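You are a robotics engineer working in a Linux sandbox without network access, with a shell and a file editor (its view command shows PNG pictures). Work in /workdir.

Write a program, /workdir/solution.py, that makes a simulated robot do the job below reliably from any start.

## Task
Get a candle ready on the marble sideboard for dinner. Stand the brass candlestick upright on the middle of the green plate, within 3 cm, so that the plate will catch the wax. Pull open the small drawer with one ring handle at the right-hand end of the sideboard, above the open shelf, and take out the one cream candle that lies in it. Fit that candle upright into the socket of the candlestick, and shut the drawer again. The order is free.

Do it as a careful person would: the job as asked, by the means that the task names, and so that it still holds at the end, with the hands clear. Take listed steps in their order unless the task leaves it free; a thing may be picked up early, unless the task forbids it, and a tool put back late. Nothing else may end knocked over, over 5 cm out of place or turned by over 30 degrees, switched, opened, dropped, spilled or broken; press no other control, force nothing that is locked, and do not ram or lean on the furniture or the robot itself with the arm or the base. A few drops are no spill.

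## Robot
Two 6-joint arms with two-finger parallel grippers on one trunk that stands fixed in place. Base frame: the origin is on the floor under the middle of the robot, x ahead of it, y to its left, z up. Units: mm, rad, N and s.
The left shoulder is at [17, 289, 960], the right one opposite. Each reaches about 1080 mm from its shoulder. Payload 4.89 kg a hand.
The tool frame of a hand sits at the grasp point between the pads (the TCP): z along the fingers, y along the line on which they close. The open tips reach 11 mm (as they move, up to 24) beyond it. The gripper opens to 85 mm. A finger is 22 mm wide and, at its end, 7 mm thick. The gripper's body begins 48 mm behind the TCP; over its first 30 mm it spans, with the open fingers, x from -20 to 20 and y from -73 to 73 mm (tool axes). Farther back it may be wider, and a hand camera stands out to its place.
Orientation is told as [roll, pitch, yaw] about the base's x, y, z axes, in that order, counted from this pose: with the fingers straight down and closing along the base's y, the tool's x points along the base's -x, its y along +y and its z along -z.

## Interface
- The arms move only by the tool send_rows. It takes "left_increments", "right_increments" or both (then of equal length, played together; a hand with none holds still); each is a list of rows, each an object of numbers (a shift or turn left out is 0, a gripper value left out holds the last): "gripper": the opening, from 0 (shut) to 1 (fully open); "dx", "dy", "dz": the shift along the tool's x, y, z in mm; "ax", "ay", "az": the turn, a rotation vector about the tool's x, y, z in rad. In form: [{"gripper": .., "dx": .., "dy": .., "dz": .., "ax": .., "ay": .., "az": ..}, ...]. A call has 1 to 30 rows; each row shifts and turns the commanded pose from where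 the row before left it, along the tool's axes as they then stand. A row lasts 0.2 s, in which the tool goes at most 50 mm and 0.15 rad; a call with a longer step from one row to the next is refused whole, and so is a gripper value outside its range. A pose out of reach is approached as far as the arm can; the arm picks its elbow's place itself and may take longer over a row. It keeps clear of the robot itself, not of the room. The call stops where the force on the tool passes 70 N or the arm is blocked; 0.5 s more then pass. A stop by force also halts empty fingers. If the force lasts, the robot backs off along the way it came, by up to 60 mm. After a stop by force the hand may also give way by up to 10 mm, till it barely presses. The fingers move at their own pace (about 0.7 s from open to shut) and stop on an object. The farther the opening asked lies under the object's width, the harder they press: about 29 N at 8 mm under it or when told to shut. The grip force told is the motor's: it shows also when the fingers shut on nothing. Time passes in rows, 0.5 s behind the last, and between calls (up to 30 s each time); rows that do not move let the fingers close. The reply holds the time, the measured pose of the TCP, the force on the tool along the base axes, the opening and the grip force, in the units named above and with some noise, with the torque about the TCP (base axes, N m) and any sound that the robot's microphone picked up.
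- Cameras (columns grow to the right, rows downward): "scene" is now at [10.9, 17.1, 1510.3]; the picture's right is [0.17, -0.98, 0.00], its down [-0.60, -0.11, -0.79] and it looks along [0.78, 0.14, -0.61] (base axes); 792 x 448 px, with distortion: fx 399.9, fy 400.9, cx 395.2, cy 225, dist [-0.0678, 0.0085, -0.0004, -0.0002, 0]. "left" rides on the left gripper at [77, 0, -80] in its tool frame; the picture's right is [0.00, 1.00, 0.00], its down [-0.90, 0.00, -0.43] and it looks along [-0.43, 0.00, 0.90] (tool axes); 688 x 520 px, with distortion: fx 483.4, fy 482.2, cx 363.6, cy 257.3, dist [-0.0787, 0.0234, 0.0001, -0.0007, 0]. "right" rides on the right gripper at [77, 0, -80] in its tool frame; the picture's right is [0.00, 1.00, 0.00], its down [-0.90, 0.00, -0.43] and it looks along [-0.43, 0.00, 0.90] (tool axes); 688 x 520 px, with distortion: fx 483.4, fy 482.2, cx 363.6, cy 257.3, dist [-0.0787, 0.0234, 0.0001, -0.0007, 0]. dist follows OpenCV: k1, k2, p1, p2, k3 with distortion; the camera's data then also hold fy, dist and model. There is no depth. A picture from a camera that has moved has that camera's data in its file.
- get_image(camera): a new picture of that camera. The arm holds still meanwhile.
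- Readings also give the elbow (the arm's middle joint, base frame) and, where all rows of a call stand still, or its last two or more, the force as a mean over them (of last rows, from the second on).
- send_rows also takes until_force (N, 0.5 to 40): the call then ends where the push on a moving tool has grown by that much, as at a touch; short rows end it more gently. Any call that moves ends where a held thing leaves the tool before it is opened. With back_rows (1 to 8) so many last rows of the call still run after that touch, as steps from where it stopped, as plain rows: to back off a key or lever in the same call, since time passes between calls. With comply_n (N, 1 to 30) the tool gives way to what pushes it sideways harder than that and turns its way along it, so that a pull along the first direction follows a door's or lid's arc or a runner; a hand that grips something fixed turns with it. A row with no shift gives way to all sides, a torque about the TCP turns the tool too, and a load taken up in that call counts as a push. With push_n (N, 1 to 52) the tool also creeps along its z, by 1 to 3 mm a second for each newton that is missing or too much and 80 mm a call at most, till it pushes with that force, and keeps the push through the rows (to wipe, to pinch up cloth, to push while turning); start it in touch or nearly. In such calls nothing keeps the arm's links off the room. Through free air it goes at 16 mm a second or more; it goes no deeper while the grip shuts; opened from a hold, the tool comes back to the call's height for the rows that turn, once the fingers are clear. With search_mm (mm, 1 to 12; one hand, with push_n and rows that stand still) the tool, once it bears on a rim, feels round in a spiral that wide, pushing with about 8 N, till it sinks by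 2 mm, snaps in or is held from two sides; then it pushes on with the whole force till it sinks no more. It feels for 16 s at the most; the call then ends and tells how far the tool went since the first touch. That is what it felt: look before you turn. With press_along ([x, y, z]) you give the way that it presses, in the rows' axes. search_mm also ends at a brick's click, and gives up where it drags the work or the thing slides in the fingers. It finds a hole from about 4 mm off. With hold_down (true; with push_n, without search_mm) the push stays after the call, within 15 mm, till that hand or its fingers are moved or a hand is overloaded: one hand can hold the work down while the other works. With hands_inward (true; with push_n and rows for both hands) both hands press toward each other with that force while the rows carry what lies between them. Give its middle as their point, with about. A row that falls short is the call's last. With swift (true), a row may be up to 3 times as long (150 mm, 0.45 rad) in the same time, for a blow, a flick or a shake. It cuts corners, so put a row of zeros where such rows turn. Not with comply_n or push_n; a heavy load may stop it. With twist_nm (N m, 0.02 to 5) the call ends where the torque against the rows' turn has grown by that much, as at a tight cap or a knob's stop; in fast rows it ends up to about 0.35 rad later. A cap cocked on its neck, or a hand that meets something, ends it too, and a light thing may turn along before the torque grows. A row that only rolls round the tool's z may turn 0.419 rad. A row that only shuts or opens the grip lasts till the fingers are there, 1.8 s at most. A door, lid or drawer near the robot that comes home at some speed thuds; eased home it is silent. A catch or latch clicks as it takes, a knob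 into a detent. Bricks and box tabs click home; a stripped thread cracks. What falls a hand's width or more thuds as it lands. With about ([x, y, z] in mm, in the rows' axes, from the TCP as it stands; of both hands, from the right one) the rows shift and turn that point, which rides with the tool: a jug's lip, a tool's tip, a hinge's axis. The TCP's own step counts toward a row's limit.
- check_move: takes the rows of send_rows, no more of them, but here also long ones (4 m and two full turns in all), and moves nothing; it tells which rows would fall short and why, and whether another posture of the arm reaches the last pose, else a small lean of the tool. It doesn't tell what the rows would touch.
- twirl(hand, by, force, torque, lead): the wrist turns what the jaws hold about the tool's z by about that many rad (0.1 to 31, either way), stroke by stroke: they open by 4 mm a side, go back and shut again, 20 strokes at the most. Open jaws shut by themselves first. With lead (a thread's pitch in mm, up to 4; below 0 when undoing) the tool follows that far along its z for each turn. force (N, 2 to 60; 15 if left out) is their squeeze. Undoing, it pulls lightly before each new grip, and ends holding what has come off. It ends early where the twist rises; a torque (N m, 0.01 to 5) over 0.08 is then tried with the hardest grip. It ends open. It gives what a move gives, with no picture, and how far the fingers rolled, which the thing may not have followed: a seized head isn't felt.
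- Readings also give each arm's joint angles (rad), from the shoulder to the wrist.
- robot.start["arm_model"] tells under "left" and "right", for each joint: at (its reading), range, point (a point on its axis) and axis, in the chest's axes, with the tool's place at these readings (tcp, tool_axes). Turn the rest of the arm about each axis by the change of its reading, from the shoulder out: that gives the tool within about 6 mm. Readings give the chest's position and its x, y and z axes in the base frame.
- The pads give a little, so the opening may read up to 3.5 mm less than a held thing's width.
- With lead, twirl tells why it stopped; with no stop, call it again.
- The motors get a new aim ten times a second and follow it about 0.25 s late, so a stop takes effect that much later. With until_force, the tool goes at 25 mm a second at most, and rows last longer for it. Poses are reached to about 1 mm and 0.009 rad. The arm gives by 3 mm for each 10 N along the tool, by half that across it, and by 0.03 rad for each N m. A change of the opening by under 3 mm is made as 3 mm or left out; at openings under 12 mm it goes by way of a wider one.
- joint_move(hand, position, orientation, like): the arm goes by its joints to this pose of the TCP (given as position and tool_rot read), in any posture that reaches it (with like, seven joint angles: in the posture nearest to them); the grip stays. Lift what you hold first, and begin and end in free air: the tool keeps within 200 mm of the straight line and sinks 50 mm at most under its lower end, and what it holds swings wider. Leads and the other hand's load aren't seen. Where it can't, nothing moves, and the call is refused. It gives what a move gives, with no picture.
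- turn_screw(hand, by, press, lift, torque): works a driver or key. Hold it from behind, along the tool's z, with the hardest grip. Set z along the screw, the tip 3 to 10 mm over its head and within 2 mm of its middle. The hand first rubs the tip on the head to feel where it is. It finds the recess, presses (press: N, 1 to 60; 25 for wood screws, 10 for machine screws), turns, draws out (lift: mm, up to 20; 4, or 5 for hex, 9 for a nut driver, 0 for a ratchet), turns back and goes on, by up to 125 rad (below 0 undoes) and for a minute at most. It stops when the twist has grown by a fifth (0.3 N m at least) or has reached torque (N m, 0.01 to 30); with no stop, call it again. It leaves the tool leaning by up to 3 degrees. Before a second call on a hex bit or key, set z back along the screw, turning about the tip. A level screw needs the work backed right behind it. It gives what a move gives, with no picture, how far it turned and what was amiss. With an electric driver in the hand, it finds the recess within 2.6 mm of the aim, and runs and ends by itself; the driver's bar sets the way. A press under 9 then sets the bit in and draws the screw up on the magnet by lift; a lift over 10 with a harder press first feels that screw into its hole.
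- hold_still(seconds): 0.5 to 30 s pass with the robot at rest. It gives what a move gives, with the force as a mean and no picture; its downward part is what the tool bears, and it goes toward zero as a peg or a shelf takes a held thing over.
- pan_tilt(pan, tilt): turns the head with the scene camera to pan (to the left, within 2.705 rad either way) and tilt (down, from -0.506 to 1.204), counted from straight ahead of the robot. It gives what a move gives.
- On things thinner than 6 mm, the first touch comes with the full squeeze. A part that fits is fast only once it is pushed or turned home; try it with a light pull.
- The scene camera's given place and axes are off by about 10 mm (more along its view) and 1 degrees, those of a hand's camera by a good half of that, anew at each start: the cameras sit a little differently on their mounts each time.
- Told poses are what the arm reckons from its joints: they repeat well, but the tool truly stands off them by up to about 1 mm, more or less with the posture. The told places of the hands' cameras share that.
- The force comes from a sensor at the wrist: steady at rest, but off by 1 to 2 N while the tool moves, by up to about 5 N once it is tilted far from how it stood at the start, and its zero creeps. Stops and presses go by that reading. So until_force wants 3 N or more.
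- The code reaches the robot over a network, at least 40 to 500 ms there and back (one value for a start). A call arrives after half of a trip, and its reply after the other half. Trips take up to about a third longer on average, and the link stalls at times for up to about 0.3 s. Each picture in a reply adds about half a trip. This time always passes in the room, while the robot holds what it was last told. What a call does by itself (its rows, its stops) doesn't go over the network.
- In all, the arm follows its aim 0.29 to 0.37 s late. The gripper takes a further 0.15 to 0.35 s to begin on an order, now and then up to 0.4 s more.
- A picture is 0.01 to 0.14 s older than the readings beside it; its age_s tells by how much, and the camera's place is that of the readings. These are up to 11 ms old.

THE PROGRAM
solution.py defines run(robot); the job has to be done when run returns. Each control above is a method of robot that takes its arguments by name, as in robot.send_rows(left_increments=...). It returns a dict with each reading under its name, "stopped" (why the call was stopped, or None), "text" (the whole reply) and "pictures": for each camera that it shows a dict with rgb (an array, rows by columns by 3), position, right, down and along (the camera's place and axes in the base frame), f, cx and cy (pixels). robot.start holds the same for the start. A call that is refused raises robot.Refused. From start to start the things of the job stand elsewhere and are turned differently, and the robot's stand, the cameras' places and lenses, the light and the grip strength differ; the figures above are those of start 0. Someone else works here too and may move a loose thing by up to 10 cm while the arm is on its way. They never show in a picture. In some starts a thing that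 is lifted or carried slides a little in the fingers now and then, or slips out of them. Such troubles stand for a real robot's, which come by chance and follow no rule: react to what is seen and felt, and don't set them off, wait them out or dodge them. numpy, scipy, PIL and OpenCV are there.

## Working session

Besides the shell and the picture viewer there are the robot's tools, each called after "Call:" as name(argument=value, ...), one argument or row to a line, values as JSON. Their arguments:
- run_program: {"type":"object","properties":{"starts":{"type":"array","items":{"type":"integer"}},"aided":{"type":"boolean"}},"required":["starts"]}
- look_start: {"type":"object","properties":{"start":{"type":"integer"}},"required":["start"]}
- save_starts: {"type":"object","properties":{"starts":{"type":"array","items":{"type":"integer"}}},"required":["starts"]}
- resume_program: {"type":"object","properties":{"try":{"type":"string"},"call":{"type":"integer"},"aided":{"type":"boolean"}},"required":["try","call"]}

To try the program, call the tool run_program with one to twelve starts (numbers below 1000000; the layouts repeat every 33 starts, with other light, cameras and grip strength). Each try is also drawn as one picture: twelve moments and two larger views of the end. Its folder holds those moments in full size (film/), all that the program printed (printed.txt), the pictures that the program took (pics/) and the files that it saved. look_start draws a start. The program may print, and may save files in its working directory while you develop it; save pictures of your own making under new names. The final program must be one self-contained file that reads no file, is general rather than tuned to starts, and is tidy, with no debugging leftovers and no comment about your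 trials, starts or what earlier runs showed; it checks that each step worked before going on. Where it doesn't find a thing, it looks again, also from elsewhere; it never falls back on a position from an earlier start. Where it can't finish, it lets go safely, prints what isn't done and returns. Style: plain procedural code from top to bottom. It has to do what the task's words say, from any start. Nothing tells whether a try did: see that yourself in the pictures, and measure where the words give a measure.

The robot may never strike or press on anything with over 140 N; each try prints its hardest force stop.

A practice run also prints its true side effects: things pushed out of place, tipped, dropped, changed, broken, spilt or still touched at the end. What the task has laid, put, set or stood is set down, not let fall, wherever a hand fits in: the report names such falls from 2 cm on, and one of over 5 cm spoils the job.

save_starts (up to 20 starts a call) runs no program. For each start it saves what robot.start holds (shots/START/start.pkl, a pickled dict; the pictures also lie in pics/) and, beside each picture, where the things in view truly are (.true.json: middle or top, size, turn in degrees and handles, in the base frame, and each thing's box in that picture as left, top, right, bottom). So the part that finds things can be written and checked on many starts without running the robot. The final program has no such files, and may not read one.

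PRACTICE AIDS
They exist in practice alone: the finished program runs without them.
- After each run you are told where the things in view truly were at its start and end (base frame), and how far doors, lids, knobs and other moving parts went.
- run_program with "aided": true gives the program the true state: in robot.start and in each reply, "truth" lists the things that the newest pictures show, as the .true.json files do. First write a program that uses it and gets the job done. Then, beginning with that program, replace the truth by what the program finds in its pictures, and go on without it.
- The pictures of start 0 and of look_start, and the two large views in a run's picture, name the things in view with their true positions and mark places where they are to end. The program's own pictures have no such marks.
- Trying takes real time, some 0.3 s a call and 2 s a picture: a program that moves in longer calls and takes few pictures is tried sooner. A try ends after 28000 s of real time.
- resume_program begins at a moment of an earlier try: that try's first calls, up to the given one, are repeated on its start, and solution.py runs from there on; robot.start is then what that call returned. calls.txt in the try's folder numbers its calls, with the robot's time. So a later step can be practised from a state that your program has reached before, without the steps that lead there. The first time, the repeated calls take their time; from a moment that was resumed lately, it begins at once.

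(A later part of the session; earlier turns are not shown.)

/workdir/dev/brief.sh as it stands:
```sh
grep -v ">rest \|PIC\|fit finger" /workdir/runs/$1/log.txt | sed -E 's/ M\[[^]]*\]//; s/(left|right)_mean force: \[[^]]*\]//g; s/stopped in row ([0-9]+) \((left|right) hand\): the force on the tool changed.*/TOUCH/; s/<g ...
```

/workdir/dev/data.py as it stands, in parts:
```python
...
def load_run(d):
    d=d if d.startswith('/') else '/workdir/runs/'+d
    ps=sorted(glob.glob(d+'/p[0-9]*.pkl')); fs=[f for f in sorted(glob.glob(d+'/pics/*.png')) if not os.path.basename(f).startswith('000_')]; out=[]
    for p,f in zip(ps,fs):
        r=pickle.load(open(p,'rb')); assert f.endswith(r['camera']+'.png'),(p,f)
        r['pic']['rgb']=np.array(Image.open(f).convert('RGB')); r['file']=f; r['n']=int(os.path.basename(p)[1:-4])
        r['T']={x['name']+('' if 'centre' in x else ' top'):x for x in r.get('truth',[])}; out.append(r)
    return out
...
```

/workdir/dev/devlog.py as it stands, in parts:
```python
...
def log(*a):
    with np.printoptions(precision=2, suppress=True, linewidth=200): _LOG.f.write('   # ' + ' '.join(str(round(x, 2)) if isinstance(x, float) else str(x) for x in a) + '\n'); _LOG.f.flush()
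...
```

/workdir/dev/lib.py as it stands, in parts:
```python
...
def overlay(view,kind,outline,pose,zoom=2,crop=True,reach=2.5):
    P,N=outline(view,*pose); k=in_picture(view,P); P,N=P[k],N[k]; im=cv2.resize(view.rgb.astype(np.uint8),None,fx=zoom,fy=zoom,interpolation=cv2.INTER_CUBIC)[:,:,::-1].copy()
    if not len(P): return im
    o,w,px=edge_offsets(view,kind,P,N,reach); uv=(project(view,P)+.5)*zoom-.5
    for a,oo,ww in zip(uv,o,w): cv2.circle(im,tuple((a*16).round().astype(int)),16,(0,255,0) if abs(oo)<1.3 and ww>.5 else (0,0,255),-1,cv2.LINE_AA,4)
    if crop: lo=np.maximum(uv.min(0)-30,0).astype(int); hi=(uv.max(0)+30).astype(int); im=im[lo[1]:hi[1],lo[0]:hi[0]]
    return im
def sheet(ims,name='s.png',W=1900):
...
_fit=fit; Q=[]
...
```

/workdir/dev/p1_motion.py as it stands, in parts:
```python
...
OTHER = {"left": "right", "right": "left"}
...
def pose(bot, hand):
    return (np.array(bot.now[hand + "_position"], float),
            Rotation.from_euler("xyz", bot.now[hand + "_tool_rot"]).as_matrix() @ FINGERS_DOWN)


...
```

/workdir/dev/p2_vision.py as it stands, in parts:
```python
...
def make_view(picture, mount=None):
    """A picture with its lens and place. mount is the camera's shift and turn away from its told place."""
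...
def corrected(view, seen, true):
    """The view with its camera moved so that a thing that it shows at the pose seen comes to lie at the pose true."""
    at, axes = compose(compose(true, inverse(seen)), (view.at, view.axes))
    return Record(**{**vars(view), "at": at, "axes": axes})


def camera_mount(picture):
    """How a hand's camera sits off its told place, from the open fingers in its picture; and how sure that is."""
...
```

Call:
run_program(
  starts=[64,65,93,66,68,75,79,81,82,84,92,94],
)

```text
start 64: the program ran to its end; ended at 295 s after 162 calls; force stops 0; side effects: none; picture: runs/020_start64/film.png
truly, at the start (base frame, mm): candle drawer middle [798.0, 593.0, 818.0], slid to 0.0 (shut 0.0, open 400.0); brass candlestick middle [477.0, 908.0, 1006.0], turned 4.0 degrees; side plate top [692.0, 489.0, 936.0], turned 32.0 degrees; candlestick socket top [477.0, 908.0, 1050.0], turned 4.0 degrees
truly, at the end (base frame, mm): candle drawer middle [528.0, 323.0, 818.0], slid to 382.3 (shut 0.0, open 400.0); brass candlestick middle [691.0, 490.0, 1012.0], turned -52.0 degrees; spare candle middle [691.0, 490.0, 1234.0], turned 36.0 degrees; candlestick socket top [691.0, 490.0, 1056.0], turned -52.0 degrees; side plate middle [692.0, 489.0, 940.0], turned 32.0 degrees; silk marigold middle [691.0, 833.0, 1208.0], turned -45.0 degrees; silk marigold middle [686.0, 864.0, 1242.0], turned -45.0 degrees; silk daisy middle [735.0, 825.0, 1224.0], turned -45.0 degrees; silk marigold middle [715.0, 818.0, 1182.0], turned -45.0 degrees; silk marigold middle [674.0, 853.0, 1181.0], turned -45.0 degrees; silk marigold middle [650.0, 894.0, 1219.0], turned -45.0 degrees; silk daisy middle [740.0, 865.0, 1249.0], turned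 -45.0 degrees; silk marigold middle [769.0, 833.0, 1217.0], turned -45.0 degrees; silk marigold middle [759.0, 815.0, 1182.0], turned -45.0 degrees; silk daisy middle [642.0, 887.0, 1181.0], turned -45.0 degrees; silk marigold middle [679.0, 911.0, 1247.0], turned -45.0 degrees
truly, parts that move: candle drawer slides from 0 (shut) to 400 (open) mm: 0 at the start, 0 to 382.3 on the way, 382.3 at the end; candle drawer ring turns from 0 (shut) to 120 (open) degrees: 0 at the start, 0 to 80.7 on the way, 2.4 at the end; silver drawer ring turns from 0 (shut) to 120 (open) degrees: 0 at the start, 0 to 0 on the way, 0 at the end; drawer key turns from 0 (shut) to 90 (open) degrees: -0 at the start, -0 to -0 on the way, -0 at the end; silver drawer slides from 0 (shut) to 400 (open) mm: 0 at the start, 0 to 0 on the way, 0 at the end
Stopped, as the candle would not go into the socket. Not done: fit the candle; shut the drawer; check that the candlestick is on the middle of the plate.

start 65: the program ran to its end; ended at 276 s after 126 calls; force stops 0; side effects: none; picture: runs/020_start65/film.png
truly, at the start (base frame, mm): candle drawer middle [984.0, -195.0, 818.0], slid to 0.0 (shut 0.0, open 400.0); brass candlestick middle [1015.0, 335.0, 1006.0], turned -115.0 degrees; side plate top [867.0, -64.0, 936.0], turned -78.0 degrees
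truly, at the end (base frame, mm): candle drawer middle [984.0, -195.0, 818.0], slid to -0.0 (shut 0.0, open 400.0); brass candlestick middle [866.0, -63.0, 1012.0], turned -142.0 degrees; side plate top [867.0, -64.0, 936.0], turned -78.0 degrees; spare candle middle [866.0, -62.0, 1234.0], turned 129.0 degrees; candlestick socket top [866.0, -63.0, 1056.0], turned -142.0 degrees
truly, parts that move: candle drawer slides from 0 (shut) to 400 (open) mm: 0 at the start, 0 to 382 on the way, -0 at the end; candle drawer ring turns from 0 (shut) to 120 (open) degrees: 0 at the start, 0 to 78.4 on the way, 1.5 at the end; silver drawer ring turns from 0 (shut) to 120 (open) degrees: 0 at the start, 0 to 0 on the way, 0 at the end; drawer key turns from 0 (shut) to 90 (open) degrees: -0 at the start, -0 to -0 on the way, -0 at the end; silver drawer slides from 0 (shut) to 400 (open) mm: 0 at the start, 0 to 0 on the way, 0 at the end
The candle stands ready on the plate and the drawer is shut.

start 93: the program ran to its end; ended at 337 s after 155 calls; force stops 0; side effects: none; picture: runs/020_start93/film.png
truly, at the start (base frame, mm): candle drawer middle [763.0, 558.0, 818.0], slid to 0.0 (shut 0.0, open 400.0); brass candlestick middle [258.0, 903.0, 1006.0], turned 29.0 degrees; side plate top [602.0, 642.0, 936.0], turned -152.0 degrees; candlestick socket top [258.0, 903.0, 1050.0], turned 29.0 degrees
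truly, at the end (base frame, mm): candle drawer middle [763.0, 558.0, 818.0], slid to -0.0 (shut 0.0, open 400.0); brass candlestick middle [600.0, 646.0, 1012.0], turned -43.0 degrees; side plate top [602.0, 642.0, 936.0], turned -152.0 degrees; spare candle middle [599.0, 646.0, 1234.0], turned 78.0 degrees; candlestick socket top [600.0, 646.0, 1056.0], turned -43.0 degrees; candle drawer ring middle [598.0, 394.0, 833.0], turned to 1.6 degrees (shut 0.0, open 120.0); side plate middle [602.0, 642.0, 940.0], turned -152.0 degrees; silver drawer ring middle [273.0, 719.0, 832.0], turned to 0.0 degrees (shut 0.0, open 120.0)
truly, parts that move: candle drawer slides from 0 (shut) to 400 (open) mm: 0 at the start, 0 to 383.3 on the way, -0 at the end; candle drawer ring turns from 0 (shut) to 120 (open) degrees: 0 at the start, 0 to 74.9 on the way, 1.6 at the end; silver drawer ring turns from 0 (shut) to 120 (open) degrees: 0 at the start, 0 to 0 on the way, 0 at the end; drawer key turns from 0 (shut) to 90 (open) degrees: -0 at the start, -0 to -0 on the way, -0 at the end; silver drawer slides from 0 (shut) to 400 (open) mm: 0 at the start, 0 to 0 on the way, 0 at the end
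The candle stands ready on the plate and the drawer is shut.

start 66: the program ran to its end; ended at 288 s after 136 calls; force stops 0; side effects: none; picture: runs/020_start66/film.png
truly, at the start (base frame, mm): candle drawer middle [934.0, -195.0, 818.0], slid to 0.0 (shut 0.0, open 400.0); brass candlestick middle [998.0, 324.0, 1006.0], turned 37.0 degrees; side plate top [845.0, 98.0, 936.0], turned -1.0 degrees
truly, at the end (base frame, mm): candle drawer middle [934.0, -195.0, 818.0], slid to -0.0 (shut 0.0, open 400.0); brass candlestick middle [846.0, 100.0, 1012.0], turned 12.0 degrees; side plate top [845.0, 98.0, 936.0], turned -1.0 degrees; spare candle middle [846.0, 100.0, 1234.0], turned 139.0 degrees; candlestick socket top [846.0, 100.0, 1056.0], turned 12.0 degrees
truly, parts that move: candle drawer slides from 0 (shut) to 400 (open) mm: 0 at the start, 0 to 384.7 on the way, -0 at the end; candle drawer ring turns from 0 (shut) to 120 (open) degrees: 0 at the start, 0 to 78.7 on the way, 1.6 at the end; silver drawer ring turns from 0 (shut) to 120 (open) degrees: 0 at the start, 0 to 0 on the way, 0 at the end; silver drawer slides from 0 (shut) to 400 (open) mm: 0 at the start, 0 to 0 on the way, 0 at the end; drawer key turns from 0 (shut) to 90 (open) degrees: -0 at the start, -0 to -0 on the way, -0 at the end
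The candle stands ready on the plate and the drawer is shut.

start 68: the program ran to its end; ended at 344 s after 151 calls; force stops 0; side effects: none; picture: runs/020_start68/film.png
truly, at the start (base frame, mm): candle drawer middle [1034.0, -195.0, 818.0], slid to 0.0 (shut 0.0, open 400.0); brass candlestick middle [1040.0, 290.0, 1006.0], turned -104.0 degrees; side plate top [952.0, -201.0, 936.0], turned -47.0 degrees
truly, at the end (base frame, mm): candle drawer middle [1034.0, -195.0, 818.0], slid to -0.0 (shut 0.0, open 400.0); brass candlestick middle [946.0, -202.0, 1012.0], turned -133.0 degrees; side plate top [952.0, -201.0, 936.0], turned -47.0 degrees; spare candle middle [947.0, -203.0, 1234.0], turned 119.0 degrees; candlestick socket top [946.0, -202.0, 1056.0], turned -133.0 degrees
truly, parts that move: candle drawer slides from 0 (shut) to 400 (open) mm: 0 at the start, 0 to 382.2 on the way, -0 at the end; candle drawer ring turns from 0 (shut) to 120 (open) degrees: 0 at the start, 0 to 81.9 on the way, 1.6 at the end; silver drawer ring turns from 0 (shut) to 120 (open) degrees: 0 at the start, 0 to 0 on the way, 0 at the end; drawer key turns from 0 (shut) to 90 (open) degrees: -0 at the start, -0 to -0 on the way, -0 at the end; silver drawer slides from 0 (shut) to 400 (open) mm: 0 at the start, 0 to 0 on the way, 0 at the end
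The candle stands ready on the plate and the drawer is shut.

start 75: the program ran to its end; ended at 255 s after 115 calls; force stops 0; side effects: none; picture: runs/020_start75/film.png
truly, at the start (base frame, mm): candle drawer middle [984.0, -145.0, 818.0], slid to 0.0 (shut 0.0, open 400.0); brass candlestick middle [878.0, 168.0, 1006.0], turned 62.0 degrees; side plate top [909.0, -73.0, 936.0], turned 79.0 degrees
truly, at the end (base frame, mm): candle drawer middle [984.0, -145.0, 818.0], slid to -0.0 (shut 0.0, open 400.0); brass candlestick middle [908.0, -78.0, 1012.0], turned 54.0 degrees; side plate top [909.0, -73.0, 936.0], turned 79.0 degrees; spare candle middle [909.0, -77.0, 1234.0], turned 127.0 degrees; candlestick socket top [908.0, -78.0, 1056.0], turned 54.0 degrees
truly, parts that move: candle drawer slides from 0 (shut) to 400 (open) mm: 0 at the start, 0 to 382.1 on the way, -0 at the end; candle drawer ring turns from 0 (shut) to 120 (open) degrees: 0 at the start, 0 to 79.9 on the way, 1.6 at the end; silver drawer ring turns from 0 (shut) to 120 (open) degrees: 0 at the start, 0 to 0 on the way, 0 at the end
The candle stands ready on the plate and the drawer is shut.

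start 79: the program ran to its end; ended at 275 s after 119 calls; force stops 0; side effects: none; picture: runs/020_start79/film.png
truly, at the start (base frame, mm): candle drawer middle [1034.0, -145.0, 818.0], slid to 0.0 (shut 0.0, open 400.0); brass candlestick middle [1012.0, 251.0, 1006.0], turned 1.0 degrees; side plate top [964.0, -59.0, 936.0], turned -128.0 degrees; candlestick socket top [1012.0, 251.0, 1050.0], turned 1.0 degrees
truly, at the end (base frame, mm): candle drawer middle [1034.0, -145.0, 818.0], slid to -0.0 (shut 0.0, open 400.0); brass candlestick middle [967.0, -60.0, 1012.0], turned -17.0 degrees; side plate top [964.0, -59.0, 936.0], turned -128.0 degrees; spare candle middle [966.0, -60.0, 1234.0], turned 127.0 degrees; candlestick socket top [967.0, -60.0, 1056.0], turned -17.0 degrees
truly, parts that move: candle drawer slides from 0 (shut) to 400 (open) mm: 0 at the start, 0 to 383 on the way, -0 at the end; candle drawer ring turns from 0 (shut) to 120 (open) degrees: 0 at the start, 0 to 78.2 on the way, 1.5 at the end; silver drawer ring turns from 0 (shut) to 120 (open) degrees: 0 at the start, 0 to 0 on the way, 0 at the end
The candle stands ready on the plate and the drawer is shut.

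start 81: the program ran to its end; ended at 304 s after 133 calls; force stops 0; side effects: none; picture: runs/020_start81/film.png
truly, at the start (base frame, mm): candle drawer middle [834.0, 628.0, 818.0], slid to 0.0 (shut 0.0, open 400.0); brass candlestick middle [416.0, 809.0, 1006.0], turned 3.0 degrees; side plate top [746.0, 630.0, 936.0], turned -98.0 degrees; candlestick socket top [416.0, 809.0, 1050.0], turned 3.0 degrees
truly, at the end (base frame, mm): candle drawer middle [834.0, 628.0, 818.0], slid to -0.0 (shut 0.0, open 400.0); brass candlestick middle [749.0, 629.0, 1012.0], turned -38.0 degrees; side plate top [746.0, 630.0, 936.0], turned -98.0 degrees; spare candle middle [749.0, 629.0, 1234.0], turned 62.0 degrees; candlestick socket top [749.0, 629.0, 1056.0], turned -38.0 degrees; candle drawer ring middle [669.0, 464.0, 833.0], turned to 1.6 degrees (shut 0.0, open 120.0)
truly, parts that move: candle drawer slides from 0 (shut) to 400 (open) mm: 0 at the start, 0 to 382.9 on the way, -0 at the end; candle drawer ring turns from 0 (shut) to 120 (open) degrees: 0 at the start, 0 to 77.4 on the way, 1.6 at the end; silver drawer ring turns from 0 (shut) to 120 (open) degrees: 0 at the start, 0 to 0 on the way, 0 at the end; drawer key turns from 0 (shut) to 90 (open) degrees: -0 at the start, -0 to -0 on the way, -0 at the end; silver drawer slides from 0 (shut) to 400 (open) mm: 0 at the start, 0 to 0 on the way, 0 at the end
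The candle stands ready on the plate and the drawer is shut.

start 82: the program ran to its end; ended at 288 s after 124 calls; force stops 0; side effects: none; picture: runs/020_start82/film.png
truly, at the start (base frame, mm): candle drawer middle [763.0, 558.0, 818.0], slid to 0.0 (shut 0.0, open 400.0); brass candlestick middle [412.0, 848.0, 1006.0], turned -1.0 degrees; side plate top [589.0, 612.0, 936.0], turned 116.0 degrees; candlestick socket top [412.0, 848.0, 1050.0], turned -1.0 degrees; silk marigold middle [656.0, 798.0, 1208.0], turned -45.0 degrees; silk daisy middle [607.0, 851.0, 1181.0], turned -45.0 degrees; silk marigold middle [679.0, 782.0, 1182.0], turned -45.0 degrees; silk marigold middle [650.0, 829.0, 1242.0], turned -45.0 degrees; silk daisy middle [700.0, 790.0, 1224.0], turned -45.0 degrees; side plate middle [589.0, 612.0, 940.0], turned 116.0 degrees
truly, at the end (base frame, mm): candle drawer middle [763.0, 558.0, 818.0], slid to -0.0 (shut 0.0, open 400.0); brass candlestick middle [593.0, 610.0, 1012.0], turned -32.0 degrees; side plate top [589.0, 612.0, 936.0], turned 116.0 degrees; spare candle middle [593.0, 610.0, 1234.0], turned 74.0 degrees; candlestick socket top [593.0, 610.0, 1056.0], turned -32.0 degrees; side plate middle [589.0, 612.0, 940.0], turned 116.0 degrees; candle drawer ring middle [598.0, 393.0, 833.0], turned to 1.6 degrees (shut 0.0, open 120.0); silver drawer ring middle [274.0, 719.0, 832.0], turned to 0.0 degrees (shut 0.0, open 120.0)
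truly, parts that move: candle drawer slides from 0 (shut) to 400 (open) mm: 0 at the start, 0 to 382.7 on the way, -0 at the end; candle drawer ring turns from 0 (shut) to 120 (open) degrees: 0 at the start, 0 to 76.9 on the way, 1.6 at the end; silver drawer ring turns from 0 (shut) to 120 (open) degrees: 0 at the start, 0 to 0 on the way, 0 at the end; drawer key turns from 0 (shut) to 90 (open) degrees: -0 at the start, -0 to -0 on the way, -0 at the end; silver drawer slides from 0 (shut) to 400 (open) mm: 0 at the start, 0 to 0 on the way, 0 at the end
The candle stands ready on the plate and the drawer is shut.

start 84: the program ran to its end; ended at 277 s after 126 calls; force stops 0; side effects: none; picture: runs/020_start84/film.png
truly, at the start (base frame, mm): candle drawer middle [984.0, -145.0, 818.0], slid to 0.0 (shut 0.0, open 400.0); brass candlestick middle [971.0, 431.0, 1006.0], turned 59.0 degrees; side plate top [843.0, 240.0, 936.0], turned 0.0 degrees
truly, at the end (base frame, mm): candle drawer middle [984.0, -145.0, 818.0], slid to -0.0 (shut 0.0, open 400.0); brass candlestick middle [844.0, 243.0, 1012.0], turned 45.0 degrees; side plate top [843.0, 240.0, 936.0], turned 0.0 degrees; spare candle middle [845.0, 243.0, 1234.0], turned 32.0 degrees; candlestick socket top [844.0, 243.0, 1056.0], turned 45.0 degrees
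truly, parts that move: candle drawer slides from 0 (shut) to 400 (open) mm: 0 at the start, 0 to 383.3 on the way, -0 at the end; candle drawer ring turns from 0 (shut) to 120 (open) degrees: 0 at the start, 0 to 79.1 on the way, 1.5 at the end; silver drawer ring turns from 0 (shut) to 120 (open) degrees: 0 at the start, 0 to 0 on the way, 0 at the end; drawer key turns from 0 (shut) to 90 (open) degrees: -0 at the start, -0 to -0 on the way, -0 at the end; silver drawer slides from 0 (shut) to 400 (open) mm: 0 at the start, 0 to 0 on the way, 0 at the end
The candle stands ready on the plate and the drawer is shut.

start 92: the program ran to its end; ended at 268 s after 122 calls; force stops 0; side effects: none; picture: runs/020_start92/film.png
truly, at the start (base frame, mm): candle drawer middle [984.0, -195.0, 818.0], slid to 0.0 (shut 0.0, open 400.0); brass candlestick middle [948.0, 87.0, 1006.0], turned -99.0 degrees; side plate top [876.0, -165.0, 936.0], turned 52.0 degrees
truly, at the end (base frame, mm): candle drawer middle [984.0, -195.0, 818.0], slid to -0.0 (shut 0.0, open 400.0); brass candlestick middle [877.0, -166.0, 1012.0], turned -112.0 degrees; side plate top [876.0, -165.0, 936.0], turned 52.0 degrees; spare candle middle [877.0, -166.0, 1234.0], turned 122.0 degrees; candlestick socket top [877.0, -166.0, 1056.0], turned -112.0 degrees
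truly, parts that move: candle drawer slides from 0 (shut) to 400 (open) mm: 0 at the start, 0 to 382.5 on the way, -0 at the end; candle drawer ring turns from 0 (shut) to 120 (open) degrees: 0 at the start, 0 to 77.1 on the way, 1.5 at the end; silver drawer ring turns from 0 (shut) to 120 (open) degrees: 0 at the start, 0 to 0 on the way, 0 at the end
The candle stands ready on the plate and the drawer is shut.

start 94: the program ran to its end; ended at 283 s after 122 calls; force stops 0; side effects: none; picture: runs/020_start94/film.png
truly, at the start (base frame, mm): candle drawer middle [984.0, -145.0, 818.0], slid to 0.0 (shut 0.0, open 400.0); brass candlestick middle [875.0, 358.0, 1006.0], turned 142.0 degrees; side plate top [979.0, -98.0, 936.0], turned -77.0 degrees; candlestick socket top [875.0, 358.0, 1050.0], turned 142.0 degrees
truly, at the end (base frame, mm): candle drawer middle [984.0, -145.0, 818.0], slid to -0.0 (shut 0.0, open 400.0); brass candlestick middle [982.0, -101.0, 1012.0], turned 121.0 degrees; side plate top [979.0, -98.0, 936.0], turned -77.0 degrees; spare candle middle [982.0, -101.0, 1234.0], turned 124.0 degrees; candlestick socket top [982.0, -101.0, 1056.0], turned 121.0 degrees
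truly, parts that move: candle drawer slides from 0 (shut) to 400 (open) mm: 0 at the start, 0 to 382.4 on the way, -0 at the end; candle drawer ring turns from 0 (shut) to 120 (open) degrees: 0 at the start, 0 to 74.6 on the way, 1.6 at the end; silver drawer ring turns from 0 (shut) to 120 (open) degrees: 0 at the start, 0 to 0 on the way, 0 at the end; drawer key turns from 0 (shut) to 90 (open) degrees: -0 at the start, -0 to -0 on the way, -0 at the end; silver drawer slides from 0 (shut) to 400 (open) mm: 0 at the start, 0 to 0 on the way, 0 at the end
The candle stands ready on the plate and the drawer is shut.
```

```bash
cd /workdir; python3 dev/summ.py '020_*' | cut -c1-420; sh dev/brief.sh 020_start64 190 | sed -n '/take_candle>set_fingers/,$p' | head -120
```

```text
020_start64 sticks 1 rings 1 candles 1 F (7, '34et_stick_down>lower_stick>move') # cpu 53.95
    slab:99,100 plate:71,87,80,73 clear_stick:98,11,0,92,89,78,87,89,97,92,86,87,94,94,86,88,95,95,86,86,97,97,88,86,95,92,86 ring:78,86 candle:55,55,98,98,100 butt:77,77,42,42,46,46,47,47,49,49,49,51,51,51,55,55,70,71,47,46
    # EARLY 10.9 o[-6.08 4.28 43.32][ 3.59 -1.49] o[-0.08 -9.44 67.13][-0.08 -0.2 ] o[0. 8.56 6.33][0.17 0.26]
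020_start65 sticks 1 rings 1 candles 1 F (13, '114shut_drawer>move') # cpu 23.03
    slab:100,100 plate:44,49,100,76,91,90 clear_stick:84,12,10,86,84,85,89,94,90,88,94,82,85 ring:78,91,85 candle:55,56,98,98,100 butt:96,96,94,94 fitted:52
    o[-1.89 -2.57 43.32][-0.07 0.39] o[-0.8 -0.51 8.81][ 0.13 -0.32] n0:32 n0:32
020_start66 sticks 1 rings 1 candles 1 F (12, '124shut_drawer>move') # cpu 24.02
    slab:99,100 plate:93,94,94,73,82,89 clear_stick:94,93,98,91,87,83,86,96,92,93,92,83,80 ring:77,86,84 candle:56,56,99,99,100 butt:90,90,94,94 fitted:97
    o[-1.25 0.25 41.03][0.61 1.74] o[-0.65 0.68 7.06][ 0.3 -0.18] n0:32 n0:32
020_start68 sticks 2 rings 1 candles 1 F (14, '139shut_drawer>move') # cpu 22.03
    slab:100,94 plate:92,100,100,72,88,89 clear_stick:95,14,0,96,87,77,89,83,74,92,85,93,92,89,82,83 ring:81,90,90 candle:56,55,99,99,100 butt:84,84,86,86 fitted:80
    # EARLY 25.7 o[-2.62 -0.62 46.5 ][0.75 0.36] o[-1.45 -0.41 8.78][ 0.25 -0.11] n0:32 n0:32
020_start75 sticks 1 rings 1 candles 1 F (12, '48open_drawer') # cpu 21.38
    slab:99,100 plate:94,100,78,90,90 clear_stick:93,88,82,45,61,92,92,90,93,88,86,87 ring:80,88,86 candle:53,54,99,99,100 butt:94,94,94,94 fitted:60
    o[-2.27 -2.95 42.97][0.99 0.83] o[ 0.2 -1.03 6.62][0.03 0.2 ] n0:32 n0:32
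020_start79 sticks 1 rings 1 candles 1 F (12, '51open_drawer') # cpu 18.65
    slab:100,90 plate:81,100,77,90,90 clear_stick:95,12,20,86,81,76,94,91,95,95,85,82,89 ring:80,85,88 candle:53,56,98,98,100 butt:93,93,86,86 fitted:63
    o[-3.4 -1.76 40.62][1.37 1.48] o[-0.36 -0.57 8.94][-0.09 0.38] n0:32 n0:32
020_start81 sticks 1 rings 1 candles 1 F (15, '121shut_drawer>move') # cpu 21.78
    slab:96,100 plate:53,96,70,88,89 clear_stick:96,8,0,92,86,84,85,91,82,85,87,86,78 ring:83,88,90 candle:60,56,99,99,100 butt:97,97,95,95 fitted:97
    o[-2.68 -0.41 45.63][0.27 0.29] o[-0.94 0.74 7.59][0.16 0.04] n0:32 n0:32
020_start82 sticks 1 rings 1 candles 1 F (13, '112shut_drawer>move') # cpu 21.67
    slab:100,100 plate:47,96,77,81,87 clear_stick:94,4,0,91,82,83,88,84,92,94,87,76,78 ring:81,85,86 candle:60,66,97,98,100 butt:96,96,88,88 fitted:94
    o[-5.37 -3.01 38.59][ 3. -0.38] o[ 0.97 -0.12 8.62][-0.46 -0.07] n0:32 n0:32
020_start84 sticks 1 rings 1 candles 1 F (11, '114shut_drawer>move') # cpu 19.34
    slab:100,100 plate:87,99,77,89,88 clear_stick:97,87,86,82,92,99,95,91,100,80,81 ring:76,88,86 candle:56,55,99,99,100 butt:92,92,89,89 fitted:94
    o[-2.38 4.56 43.76][ 0.6 -0.73] o[ 0.94 -0.53 8.01][-0.48 0.1 ] n0:32 n0:32
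020_start92 sticks 1 rings 1 candles 1 F (11, '52open_drawer') # cpu 20.08
    slab:99,100 plate:97,100,77,91,91 clear_stick:96,53,53,92,73,54,56,90,91,98,98,88,84,85 ring:83,88,89 candle:56,56,98,98,99 butt:91,92,84,84 fitted:100
    o[-8.26 -4.26 41.66][2.14 2.55] o[-1.81 0.11 9.1 ][-0.1 0.14] n0:32 n0:32
020_start93 sticks 1 rings 1 candles 1 F (11, '143shut_drawer>move') # cpu 30.8
    slab:100,100 plate:42,31,42,37,48,97,99,57,82,89 clear_stick:61,4,0,89,81,5,0,90,83,77,84,95,92,92,91,78,77 ring:82,89,90 candle:56,56,99,99,100 butt:99,99,90,90 fitted:98
    o[-10.06 -1.19 44.1 ][ 2.77 -0.62] o[-0.72 -1.09 11.46][-0.38 -0.34] n0:31 n0:31
020_start94 sticks 1 rings 1 candles 1 F (14, '110shut_drawer>move') # cpu 18.75
    slab:100,83 plate:88,100,77,90,90 clear_stick:94,9,0,93,81,79,93,79,91,91,84,82,89 ring:80,84,84 candle:57,56,99,99,100 butt:78,95,88,88 fitted:72
    o[-6.07 -2.21 41.43][1.51 2.25] o[-1.42 1.59 8.58][ 0.06 -0.03] n0:33 n0:33
77 fit_candle>take_candle>set_fingers t141 l [599.1, 338.8, 822.3] F[-0.4, -0.3, -0.8] op23.3/33.9   
78 fit_candle>take_candle t145 l [519.4, 260.3, 908.8] F[0.7, 0.0, -2.2] op23.3/33.7  
79 fit_candle>take_candle>move t147 l [519.4, 260.3, 1039.6] F[0.5, 0.6, -2.4] op23.3/34.1  
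80 fit_candle>insert_candle>travel t155 l [697.4, 424.3, 1301.7] F[0.9, 1.5, -2.3] op23.3/33.7  
81 fit_candle>insert_candle>travel t156 l [677.4, 497.0, 1293.7] F[0.8, 2.1, -2.2] op23.3/34.1  
82 fit_candle>insert_candle>socket_views>travel t164 r [751.2, 204.0, 1220.3] F[-0.4, -0.1, 2.6] op85.1/0.0  
83 fit_candle>insert_candle>socket_views>travel t166 r [682.5, 354.0, 1176.1] F[-0.4, -0.5, 2.2] op85.1/0.0  
   # fit clear_stick 0.89 [690.1  490.31 935.22] err 
86 fit_candle>insert_candle>socket_views>travel t171 r [571.5, 432.5, 1176.2] F[-2.2, -0.7, 3.5] op85.1/0.1  
   # fit clear_stick 0.97 [690.19 490.13 936.03] err 
   # fit butt 0.77 [ 684.34  495.23 1131.32] err 
   # fit butt 0.77 [ 684.33  495.23 1131.32] err 
   # candle over socket [-6.08  4.28 43.32] [ 3.59 -1.49] held [-154.53   -1.01   49.06] [ 0.98 -0.   -0.2 ]
89 fit_candle>insert_candle>hold_over_socket>shift>move t175 l [677.6, 497.1, 1293.3] F[0.5, 2.2, -2.2] op23.3/33.5   
90 fit_candle>insert_candle>hold_over_socket>move t176 l [673.9, 497.2, 1292.5] F[0.2, 1.8, -1.9] op23.3/33.6  
91 fit_candle>insert_candle>hold_over_socket>shift>move t179 l [673.9, 497.3, 1256.2] F[-0.3, 1.8, -2.0] op23.3/33.8 {'until_force': 5} 
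92 fit_candle>insert_candle>socket_views>travel t180 r [570.4, 432.5, 1176.1] F[-1.5, -1.2, 3.2] op85.1/0.1  
   # fit clear_stick 0.92 [689.89 489.8  936.05] err 
95 fit_candle>insert_candle>socket_views>travel t185 r [681.8, 355.2, 1176.5] F[-0.2, -0.4, 2.3] op85.1/0.0  
   # fit clear_stick 0.86 [690.42 490.81 934.95] err 
   # fit butt 0.42 [ 688.7   479.65 1097.98] err 
   # fit butt 0.42 [ 688.68  479.63 1097.98] err 
98 fit_candle>insert_candle>shift>move t189 l [673.9, 497.3, 1266.7] F[0.4, 1.9, -2.1] op23.3/34.3  
99 fit_candle>insert_candle>socket_views>travel t190 r [682.1, 354.1, 1175.8] F[-0.5, -0.4, 2.2] op85.1/0.0  
   # fit clear_stick 0.87 [690.38 490.84 934.98] err 
102 fit_candle>insert_candle>socket_views>travel t195 r [570.5, 431.3, 1176.4] F[-1.0, -0.9, 3.0] op85.1/0.1  
   # fit clear_stick 0.94 [690.08 489.61 935.89] err 
   # fit butt 0.46 [ 690.87  481.22 1107.58] err 
   # fit butt 0.46 [ 690.92  481.57 1107.53] err 
105 fit_candle>insert_candle>shift>move t200 l [673.6, 496.7, 1276.6] F[0.7, 2.3, -2.3] op23.3/34.3  
106 fit_candle>insert_candle>socket_views>travel t201 r [570.2, 431.4, 1176.3] F[-1.4, -1.0, 3.4] op85.1/0.0  
   # fit clear_stick 0.94 [690.04 489.66 935.86] err 
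109 fit_candle>insert_candle>socket_views>travel t206 r [682.0, 354.0, 1175.9] F[-0.1, 0.0, 2.3] op85.1/0.0  
   # fit clear_stick 0.86 [690.14 490.92 934.85] err 
   # fit butt 0.47 [ 690.41  479.55 1117.11] err 
   # fit butt 0.47 [ 690.41  479.58 1117.09] err 
112 fit_candle>insert_candle>shift>move t210 l [674.1, 496.8, 1285.7] F[-0.3, 1.5, -2.0] op23.3/33.5  
113 fit_candle>insert_candle>socket_views>travel t211 r [682.1, 354.0, 1175.7] F[-0.3, -0.2, 2.1] op85.1/0.1   
   # fit clear_stick 0.88 [690.15 490.88 934.92] err 
116 fit_candle>insert_candle>socket_views>travel t216 r [570.5, 432.4, 1176.2] F[-1.6, -0.9, 3.3] op85.1/0.1  
   # fit clear_stick 0.95 [689.84 489.84 935.98] err 
   # fit butt 0.49 [ 690.48  480.47 1126.53] err 
   # fit butt 0.49 [ 690.5   480.45 1126.53] err 
119 fit_candle>insert_candle>shift>move t220 l [673.5, 497.7, 1296.3] F[0.6, 1.9, -1.8] op23.3/33.6  
120 fit_candle>insert_candle>socket_views>travel t220 r [570.5, 432.5, 1175.9] F[-1.6, -1.2, 3.3] op85.1/0.1  
   # fit clear_stick 0.95 [689.81 489.76 935.98] err 
123 fit_candle>insert_candle>socket_views>travel t225 r [682.1, 354.1, 1176.3] F[-0.6, -0.5, 2.2] op85.1/0.1  
   # fit clear_stick 0.86 [690.08 490.76 935.08] err 
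   # fit butt 0.49 [ 690.21  480.61 1135.93] err 
   # fit butt 0.51 [ 690.22  480.51 1135.94] err 
126 fit_candle>insert_candle>shift>move t229 l [673.9, 497.4, 1305.9] F[0.3, 1.6, -2.3] op23.3/33.1  
127 fit_candle>insert_candle>socket_views>travel t230 r [682.1, 354.2, 1176.0] F[-0.6, -0.4, 2.1] op85.1/0.1   
   # fit clear_stick 0.86 [690.18 490.78 935.14] err 
130 fit_candle>insert_candle>socket_views>travel t234 r [570.6, 431.8, 1176.1] F[-1.7, -0.5, 2.9] op85.1/0.0  
   # fit clear_stick 0.97 [690.1  489.87 935.91] err 
   # fit butt 0.51 [ 690.6   479.6  1145.18] err 
   # fit butt 0.51 [ 690.61  479.61 1145.18] err 
133 fit_candle>insert_candle>shift>move t239 l [673.1, 497.3, 1316.0] F[0.6, 1.6, -2.2] op23.3/33.7  
134 fit_candle>insert_candle>socket_views>travel t240 r [570.3, 431.9, 1176.1] F[-1.3, -1.0, 3.1] op85.1/0.0  
   # fit clear_stick 0.97 [690.11 489.9  935.95] err 
137 fit_candle>insert_candle>socket_views>travel t245 r [682.1, 353.3, 1175.9] F[-0.5, -0.9, 2.3] op85.1/0.0  
   # fit clear_stick 0.88 [690.16 491.01 934.95] err 
   # fit butt 0.55 [ 690.24  481.06 1155.11] err 
   # fit butt 0.55 [ 690.23  481.3  1155.13] err 
   # candle over socket [-0.08 -9.44 67.13] [-0.08 -0.2 ] held [-153.92    7.41   52.59] [ 0.98  0.01 -0.19]
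140 fit_candle>insert_candle>hold_over_socket>shift>move t250 l [673.4, 497.2, 1316.3] F[0.6, 1.8, -1.6] op23.3/34.0   
141 fit_candle>insert_candle>hold_over_socket>move t250 l [673.8, 506.8, 1316.0] F[0.0, 1.6, -1.6] op23.3/34.4  
142 fit_candle>insert_candle>hold_over_socket>shift>move t254 l [673.8, 506.5, 1256.0] F[0.7, 1.4, -1.6] op23.3/33.8 {'until_force': 5} 
143 fit_candle>insert_candle>socket_views>travel t255 r [682.1, 353.4, 1175.9] F[-0.4, -0.6, 2.5] op85.1/0.0  
   # fit clear_stick 0.86 [690.13 490.81 935.08] err 
146 fit_candle>insert_candle>socket_views>travel t260 r [569.8, 431.9, 1175.5] F[-1.9, -0.9, 3.5] op85.1/0.0  
   # fit clear_stick 0.95 [689.91 489.67 936.07] err 
   # fit butt 0.7 [ 690.19  499.13 1094.32] err 
   # fit butt 0.71 [ 690.18  499.13 1094.33] err 
   # candle over socket [0.   8.56 6.33] [0.17 0.26] held [-154.96   -0.27   48.75] [ 0.98 -0.   -0.19]
149 fit_candle>insert_candle>hold_over_socket>shift>move t265 l [674.0, 506.5, 1257.3] F[0.4, 1.6, -2.4] op23.3/33.9  
150 fit_candle>insert_candle>hold_over_socket>move t266 l [673.9, 496.8, 1255.5] F[0.1, 2.2, -2.1] op23.3/33.5  
151 fit_candle>insert_candle>socket_views>travel t267 r [570.1, 431.7, 1175.4] F[-1.9, -0.8, 3.7] op85.1/0.0  
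   # fit clear_stick 0.92 [689.95 489.75 936.04] err 
154 fit_candle>insert_candle>socket_views>travel t273 r [682.9, 353.4, 1175.3] F[-0.7, -0.4, 2.3] op85.1/0.1  
   # fit clear_stick 0.86 [690.24 490.82 935.15] err 
   # fit butt 0.47 [ 688.94  479.09 1097.33] err 
   # fit butt 0.46 [ 688.95  479.25 1097.31] err 
157 fit_candle>insert_candle>shift>move t278 l [674.2, 496.8, 1266.3] F[0.7, 1.6, -1.8] op23.3/33.8  
158 let_go>shift>move t288 l [673.8, 496.5, 1248.8] F[0.5, 2.4, 0.5] op23.3/33.8 {'until_force': 4} TOUCH
159 let_go>set_fingers t290 l [673.8, 496.5, 1248.8] F[0.2, 2.2, -0.5] op50.7/0.3   
160 let_go>shift>move t291 l [673.8, 496.4, 1378.9] F[0.7, 1.7, -1.1] op50.3/0.0  
161 let_go>back_away>set_fingers t292 l [673.6, 496.2, 1378.9] F[0.4, 1.8, -0.7] op85.1/0.1   
162 let_go>back_away t295 l [557.4, 547.8, 1404.1] F[0.4, 1.7, -0.8] op85.1/0.0  
   # cpu 53.95
```

View /workdir/runs/020_start64/film.png

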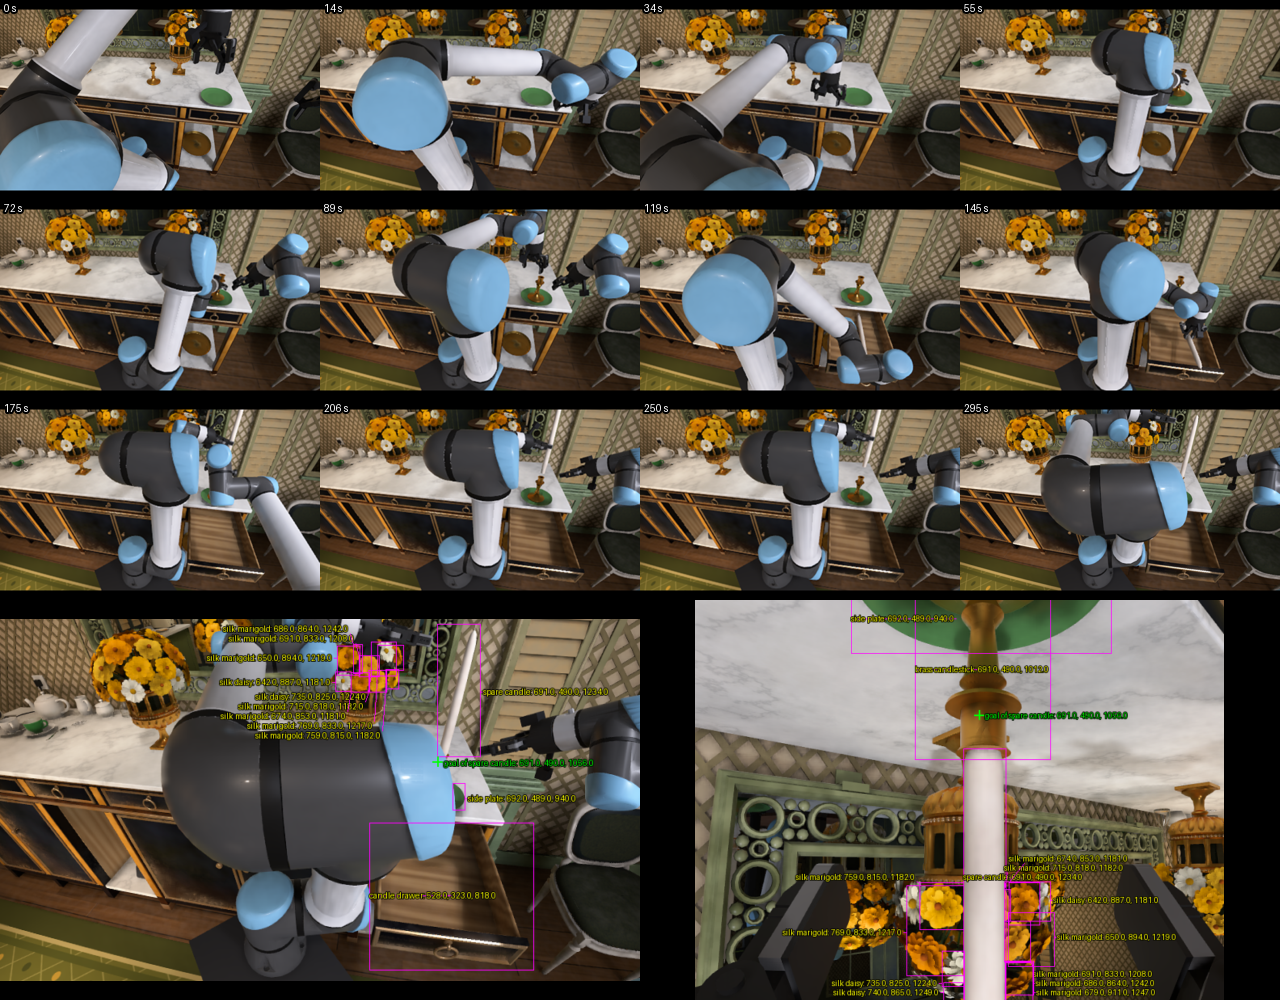

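```bash
cd /workdir/dev; cat data.py; cat > t20.py <<'E'
exec(open('/workdir/dev/lib.py').read())
Rs=load_run('/workdir/runs/020_start64'); M={}
for r in Rs:
    c=r['camera']
    if c!='scene' and r[c+'_opening']>84 and M.get(c,(0,0))[1]<.93: M[c]=max(M.get(c,(None,.68)),camera_mount(r['pic']),key=lambda x:x[1])
S=[r for r in Rs if 'socket_views' in r['who']]
ims=[]
for r in S[2:4]:
    v=make_view(r['pic'],M[r['camera']][0])
    ims.append(overlay(v,pale,butt_outline,(np.array([690.2,490.3,1095.]),np.eye(3)),zoom=2,crop=False)[:,200:1150])
sheet(ims)
E
python3 t20.py
```

```text
import pickle, glob, os, re, json
from PIL import Image
def load_run(d):
    d=d if d.startswith('/') else '/workdir/runs/'+d
    ps=sorted(glob.glob(d+'/p[0-9]*.pkl')); fs=[f for f in sorted(glob.glob(d+'/pics/*.png')) if not os.path.basename(f).startswith('000_')]; out=[]
    for p,f in zip(ps,fs):
        r=pickle.load(open(p,'rb')); assert f.endswith(r['camera']+'.png'),(p,f)
        r['pic']['rgb']=np.array(Image.open(f).convert('RGB')); r['file']=f; r['n']=int(os.path.basename(p)[1:-4])
        r['T']={x['name']+('' if 'centre' in x else ' top'):x for x in r.get('truth',[])}; out.append(r)
    return out
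np.set_printoptions(precision=2,suppress=True,linewidth=200)
```

View /workdir/dev/s.png

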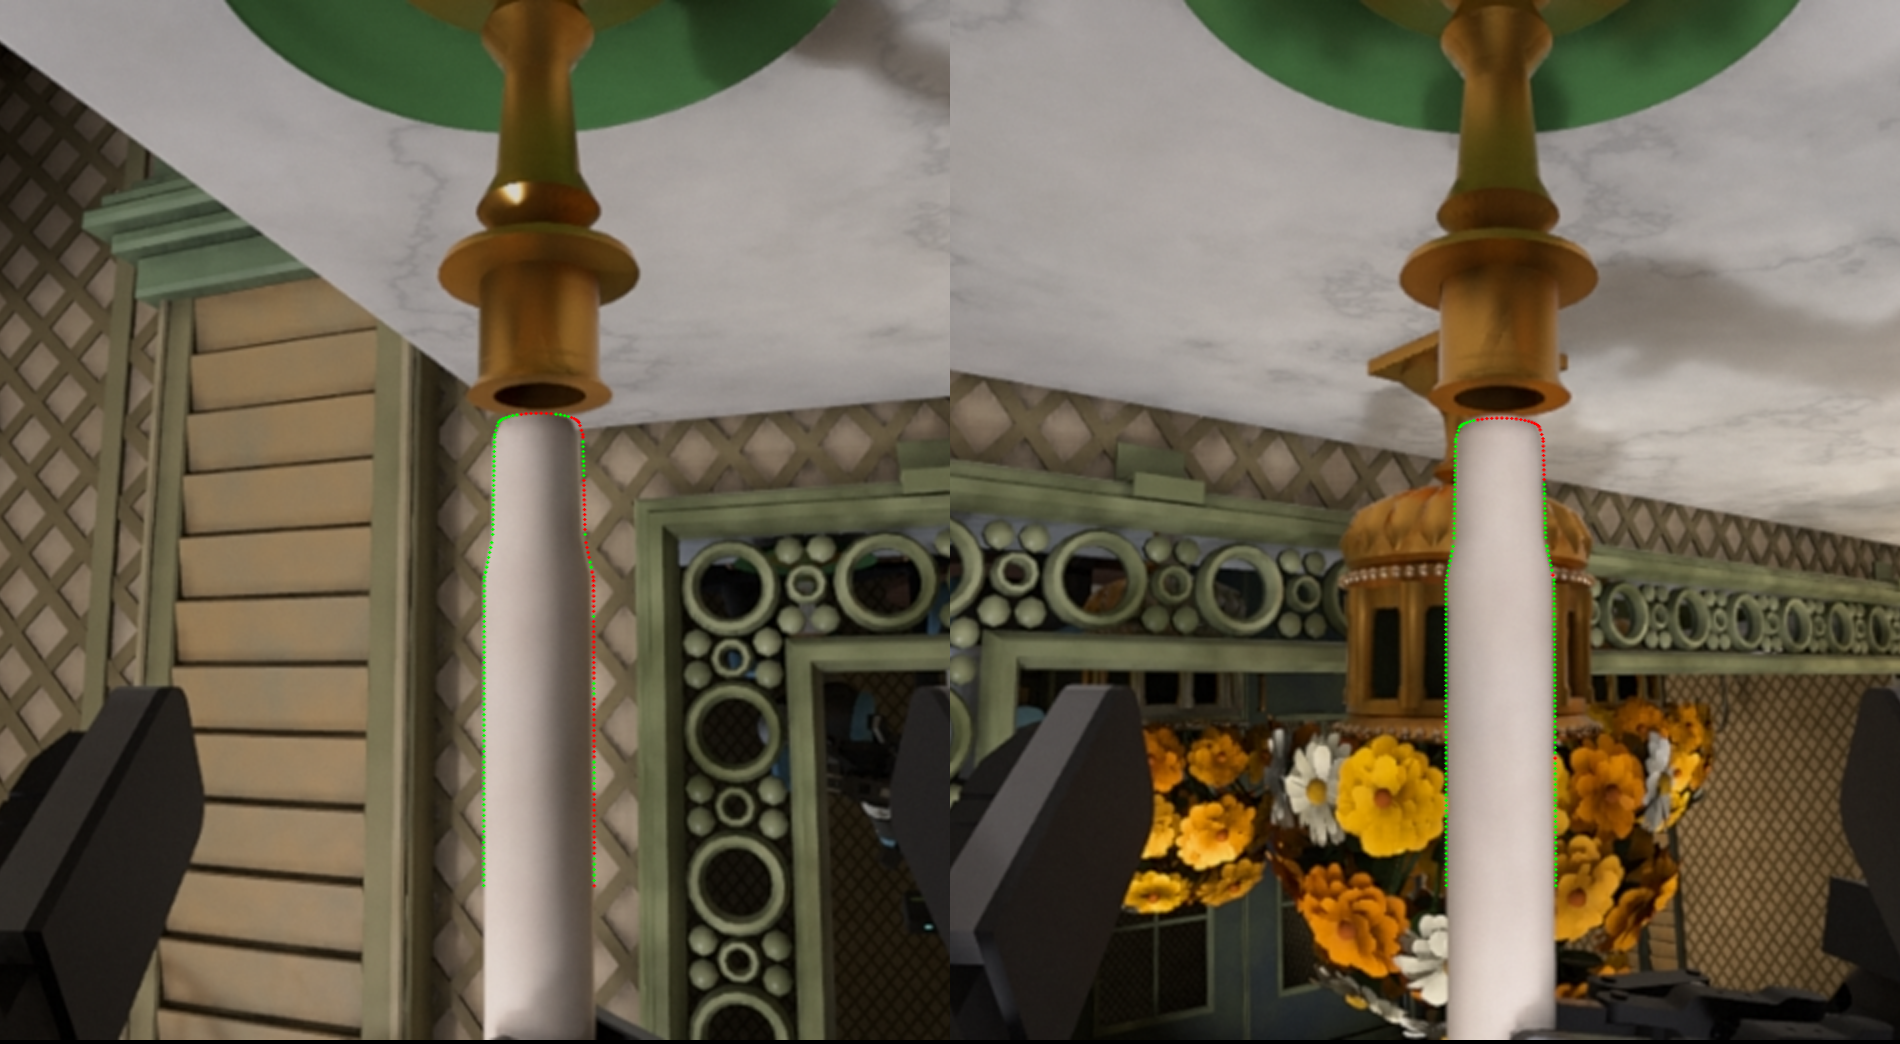

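```bash
cd /workdir/dev; cat > t21.py <<'E'
exec(open('/workdir/dev/lib.py').read())
from multiprocessing import Pool
def job(d):
    Rs=load_run(d); M={}; out=[]; L=open(d+'/log.txt').read().split('\n'); pair=[]
    for r in Rs:
        c=r['camera']
        if c!='scene' and r[c+'_opening']>84 and M.get(c,(0,0))[1]<.93: M[c]=max(M.get(c,(None,.68)),camera_mount(r['pic']),key=lambda x:x[1])
        if 'socket_views' not in r['who']: pair=[]; continue
        i=[k for k,l in enumerate(L) if l.startswith('%d '%r['n'])][0]
        l=[x for x in L[i+1:i+4] if 'fit clear_stick' in x or 'fit stick' in x]
        if not l: continue
        m=re.match(r'   # fit (\S+) ([\d.]+) \[(.*?)\]',l[0])
        if float(m[2])<.55: continue
        foot=np.array(m[3].split(),float); v=make_view(r['pic'],M[c][0]); (p,R),q=_fit([v],brass,clear_stick_outline,(foot,np.eye(3)),(5,5,3,.5,.5,0))
        pair.append((v,p+152*R[:,2]))
        if len(pair)==2:
            rim=(pair[0][1]+pair[1][1])/2; rim[2]=1088
            views=[corrected(v,(t,np.eye(3)),(rim,np.eye(3))) for v,t in pair]
            for v in views: v.rgb=v.rgb.astype(np.uint8)
            tool=pose(Record(now=r),OTHER[c]); T=r['T']; rel=None
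            if 'spare candle' in T and 'brass candlestick' in T: rel=np.array(T['spare candle']['centre'])-T['brass candlestick']['centre']
            out.append(dict(name=d[-11:].strip('/')+':%d'%r['n'],views=views,tool=tool,rim=rim,rel=rel)); pair=[]
    return out
with Pool(2) as P: D=sum(P.map(job,sorted(glob.glob('/workdir/runs/01[5-9]_*')+glob.glob('/workdir/runs/02*_*'))),[])
pickle.dump(D,open('/tmp/pairs.pkl','wb')); print(len(D))
E
time python3 t21.py
```

```text
99
real	1m25.087s
user	2m26.624s
sys	0m13.412s
```

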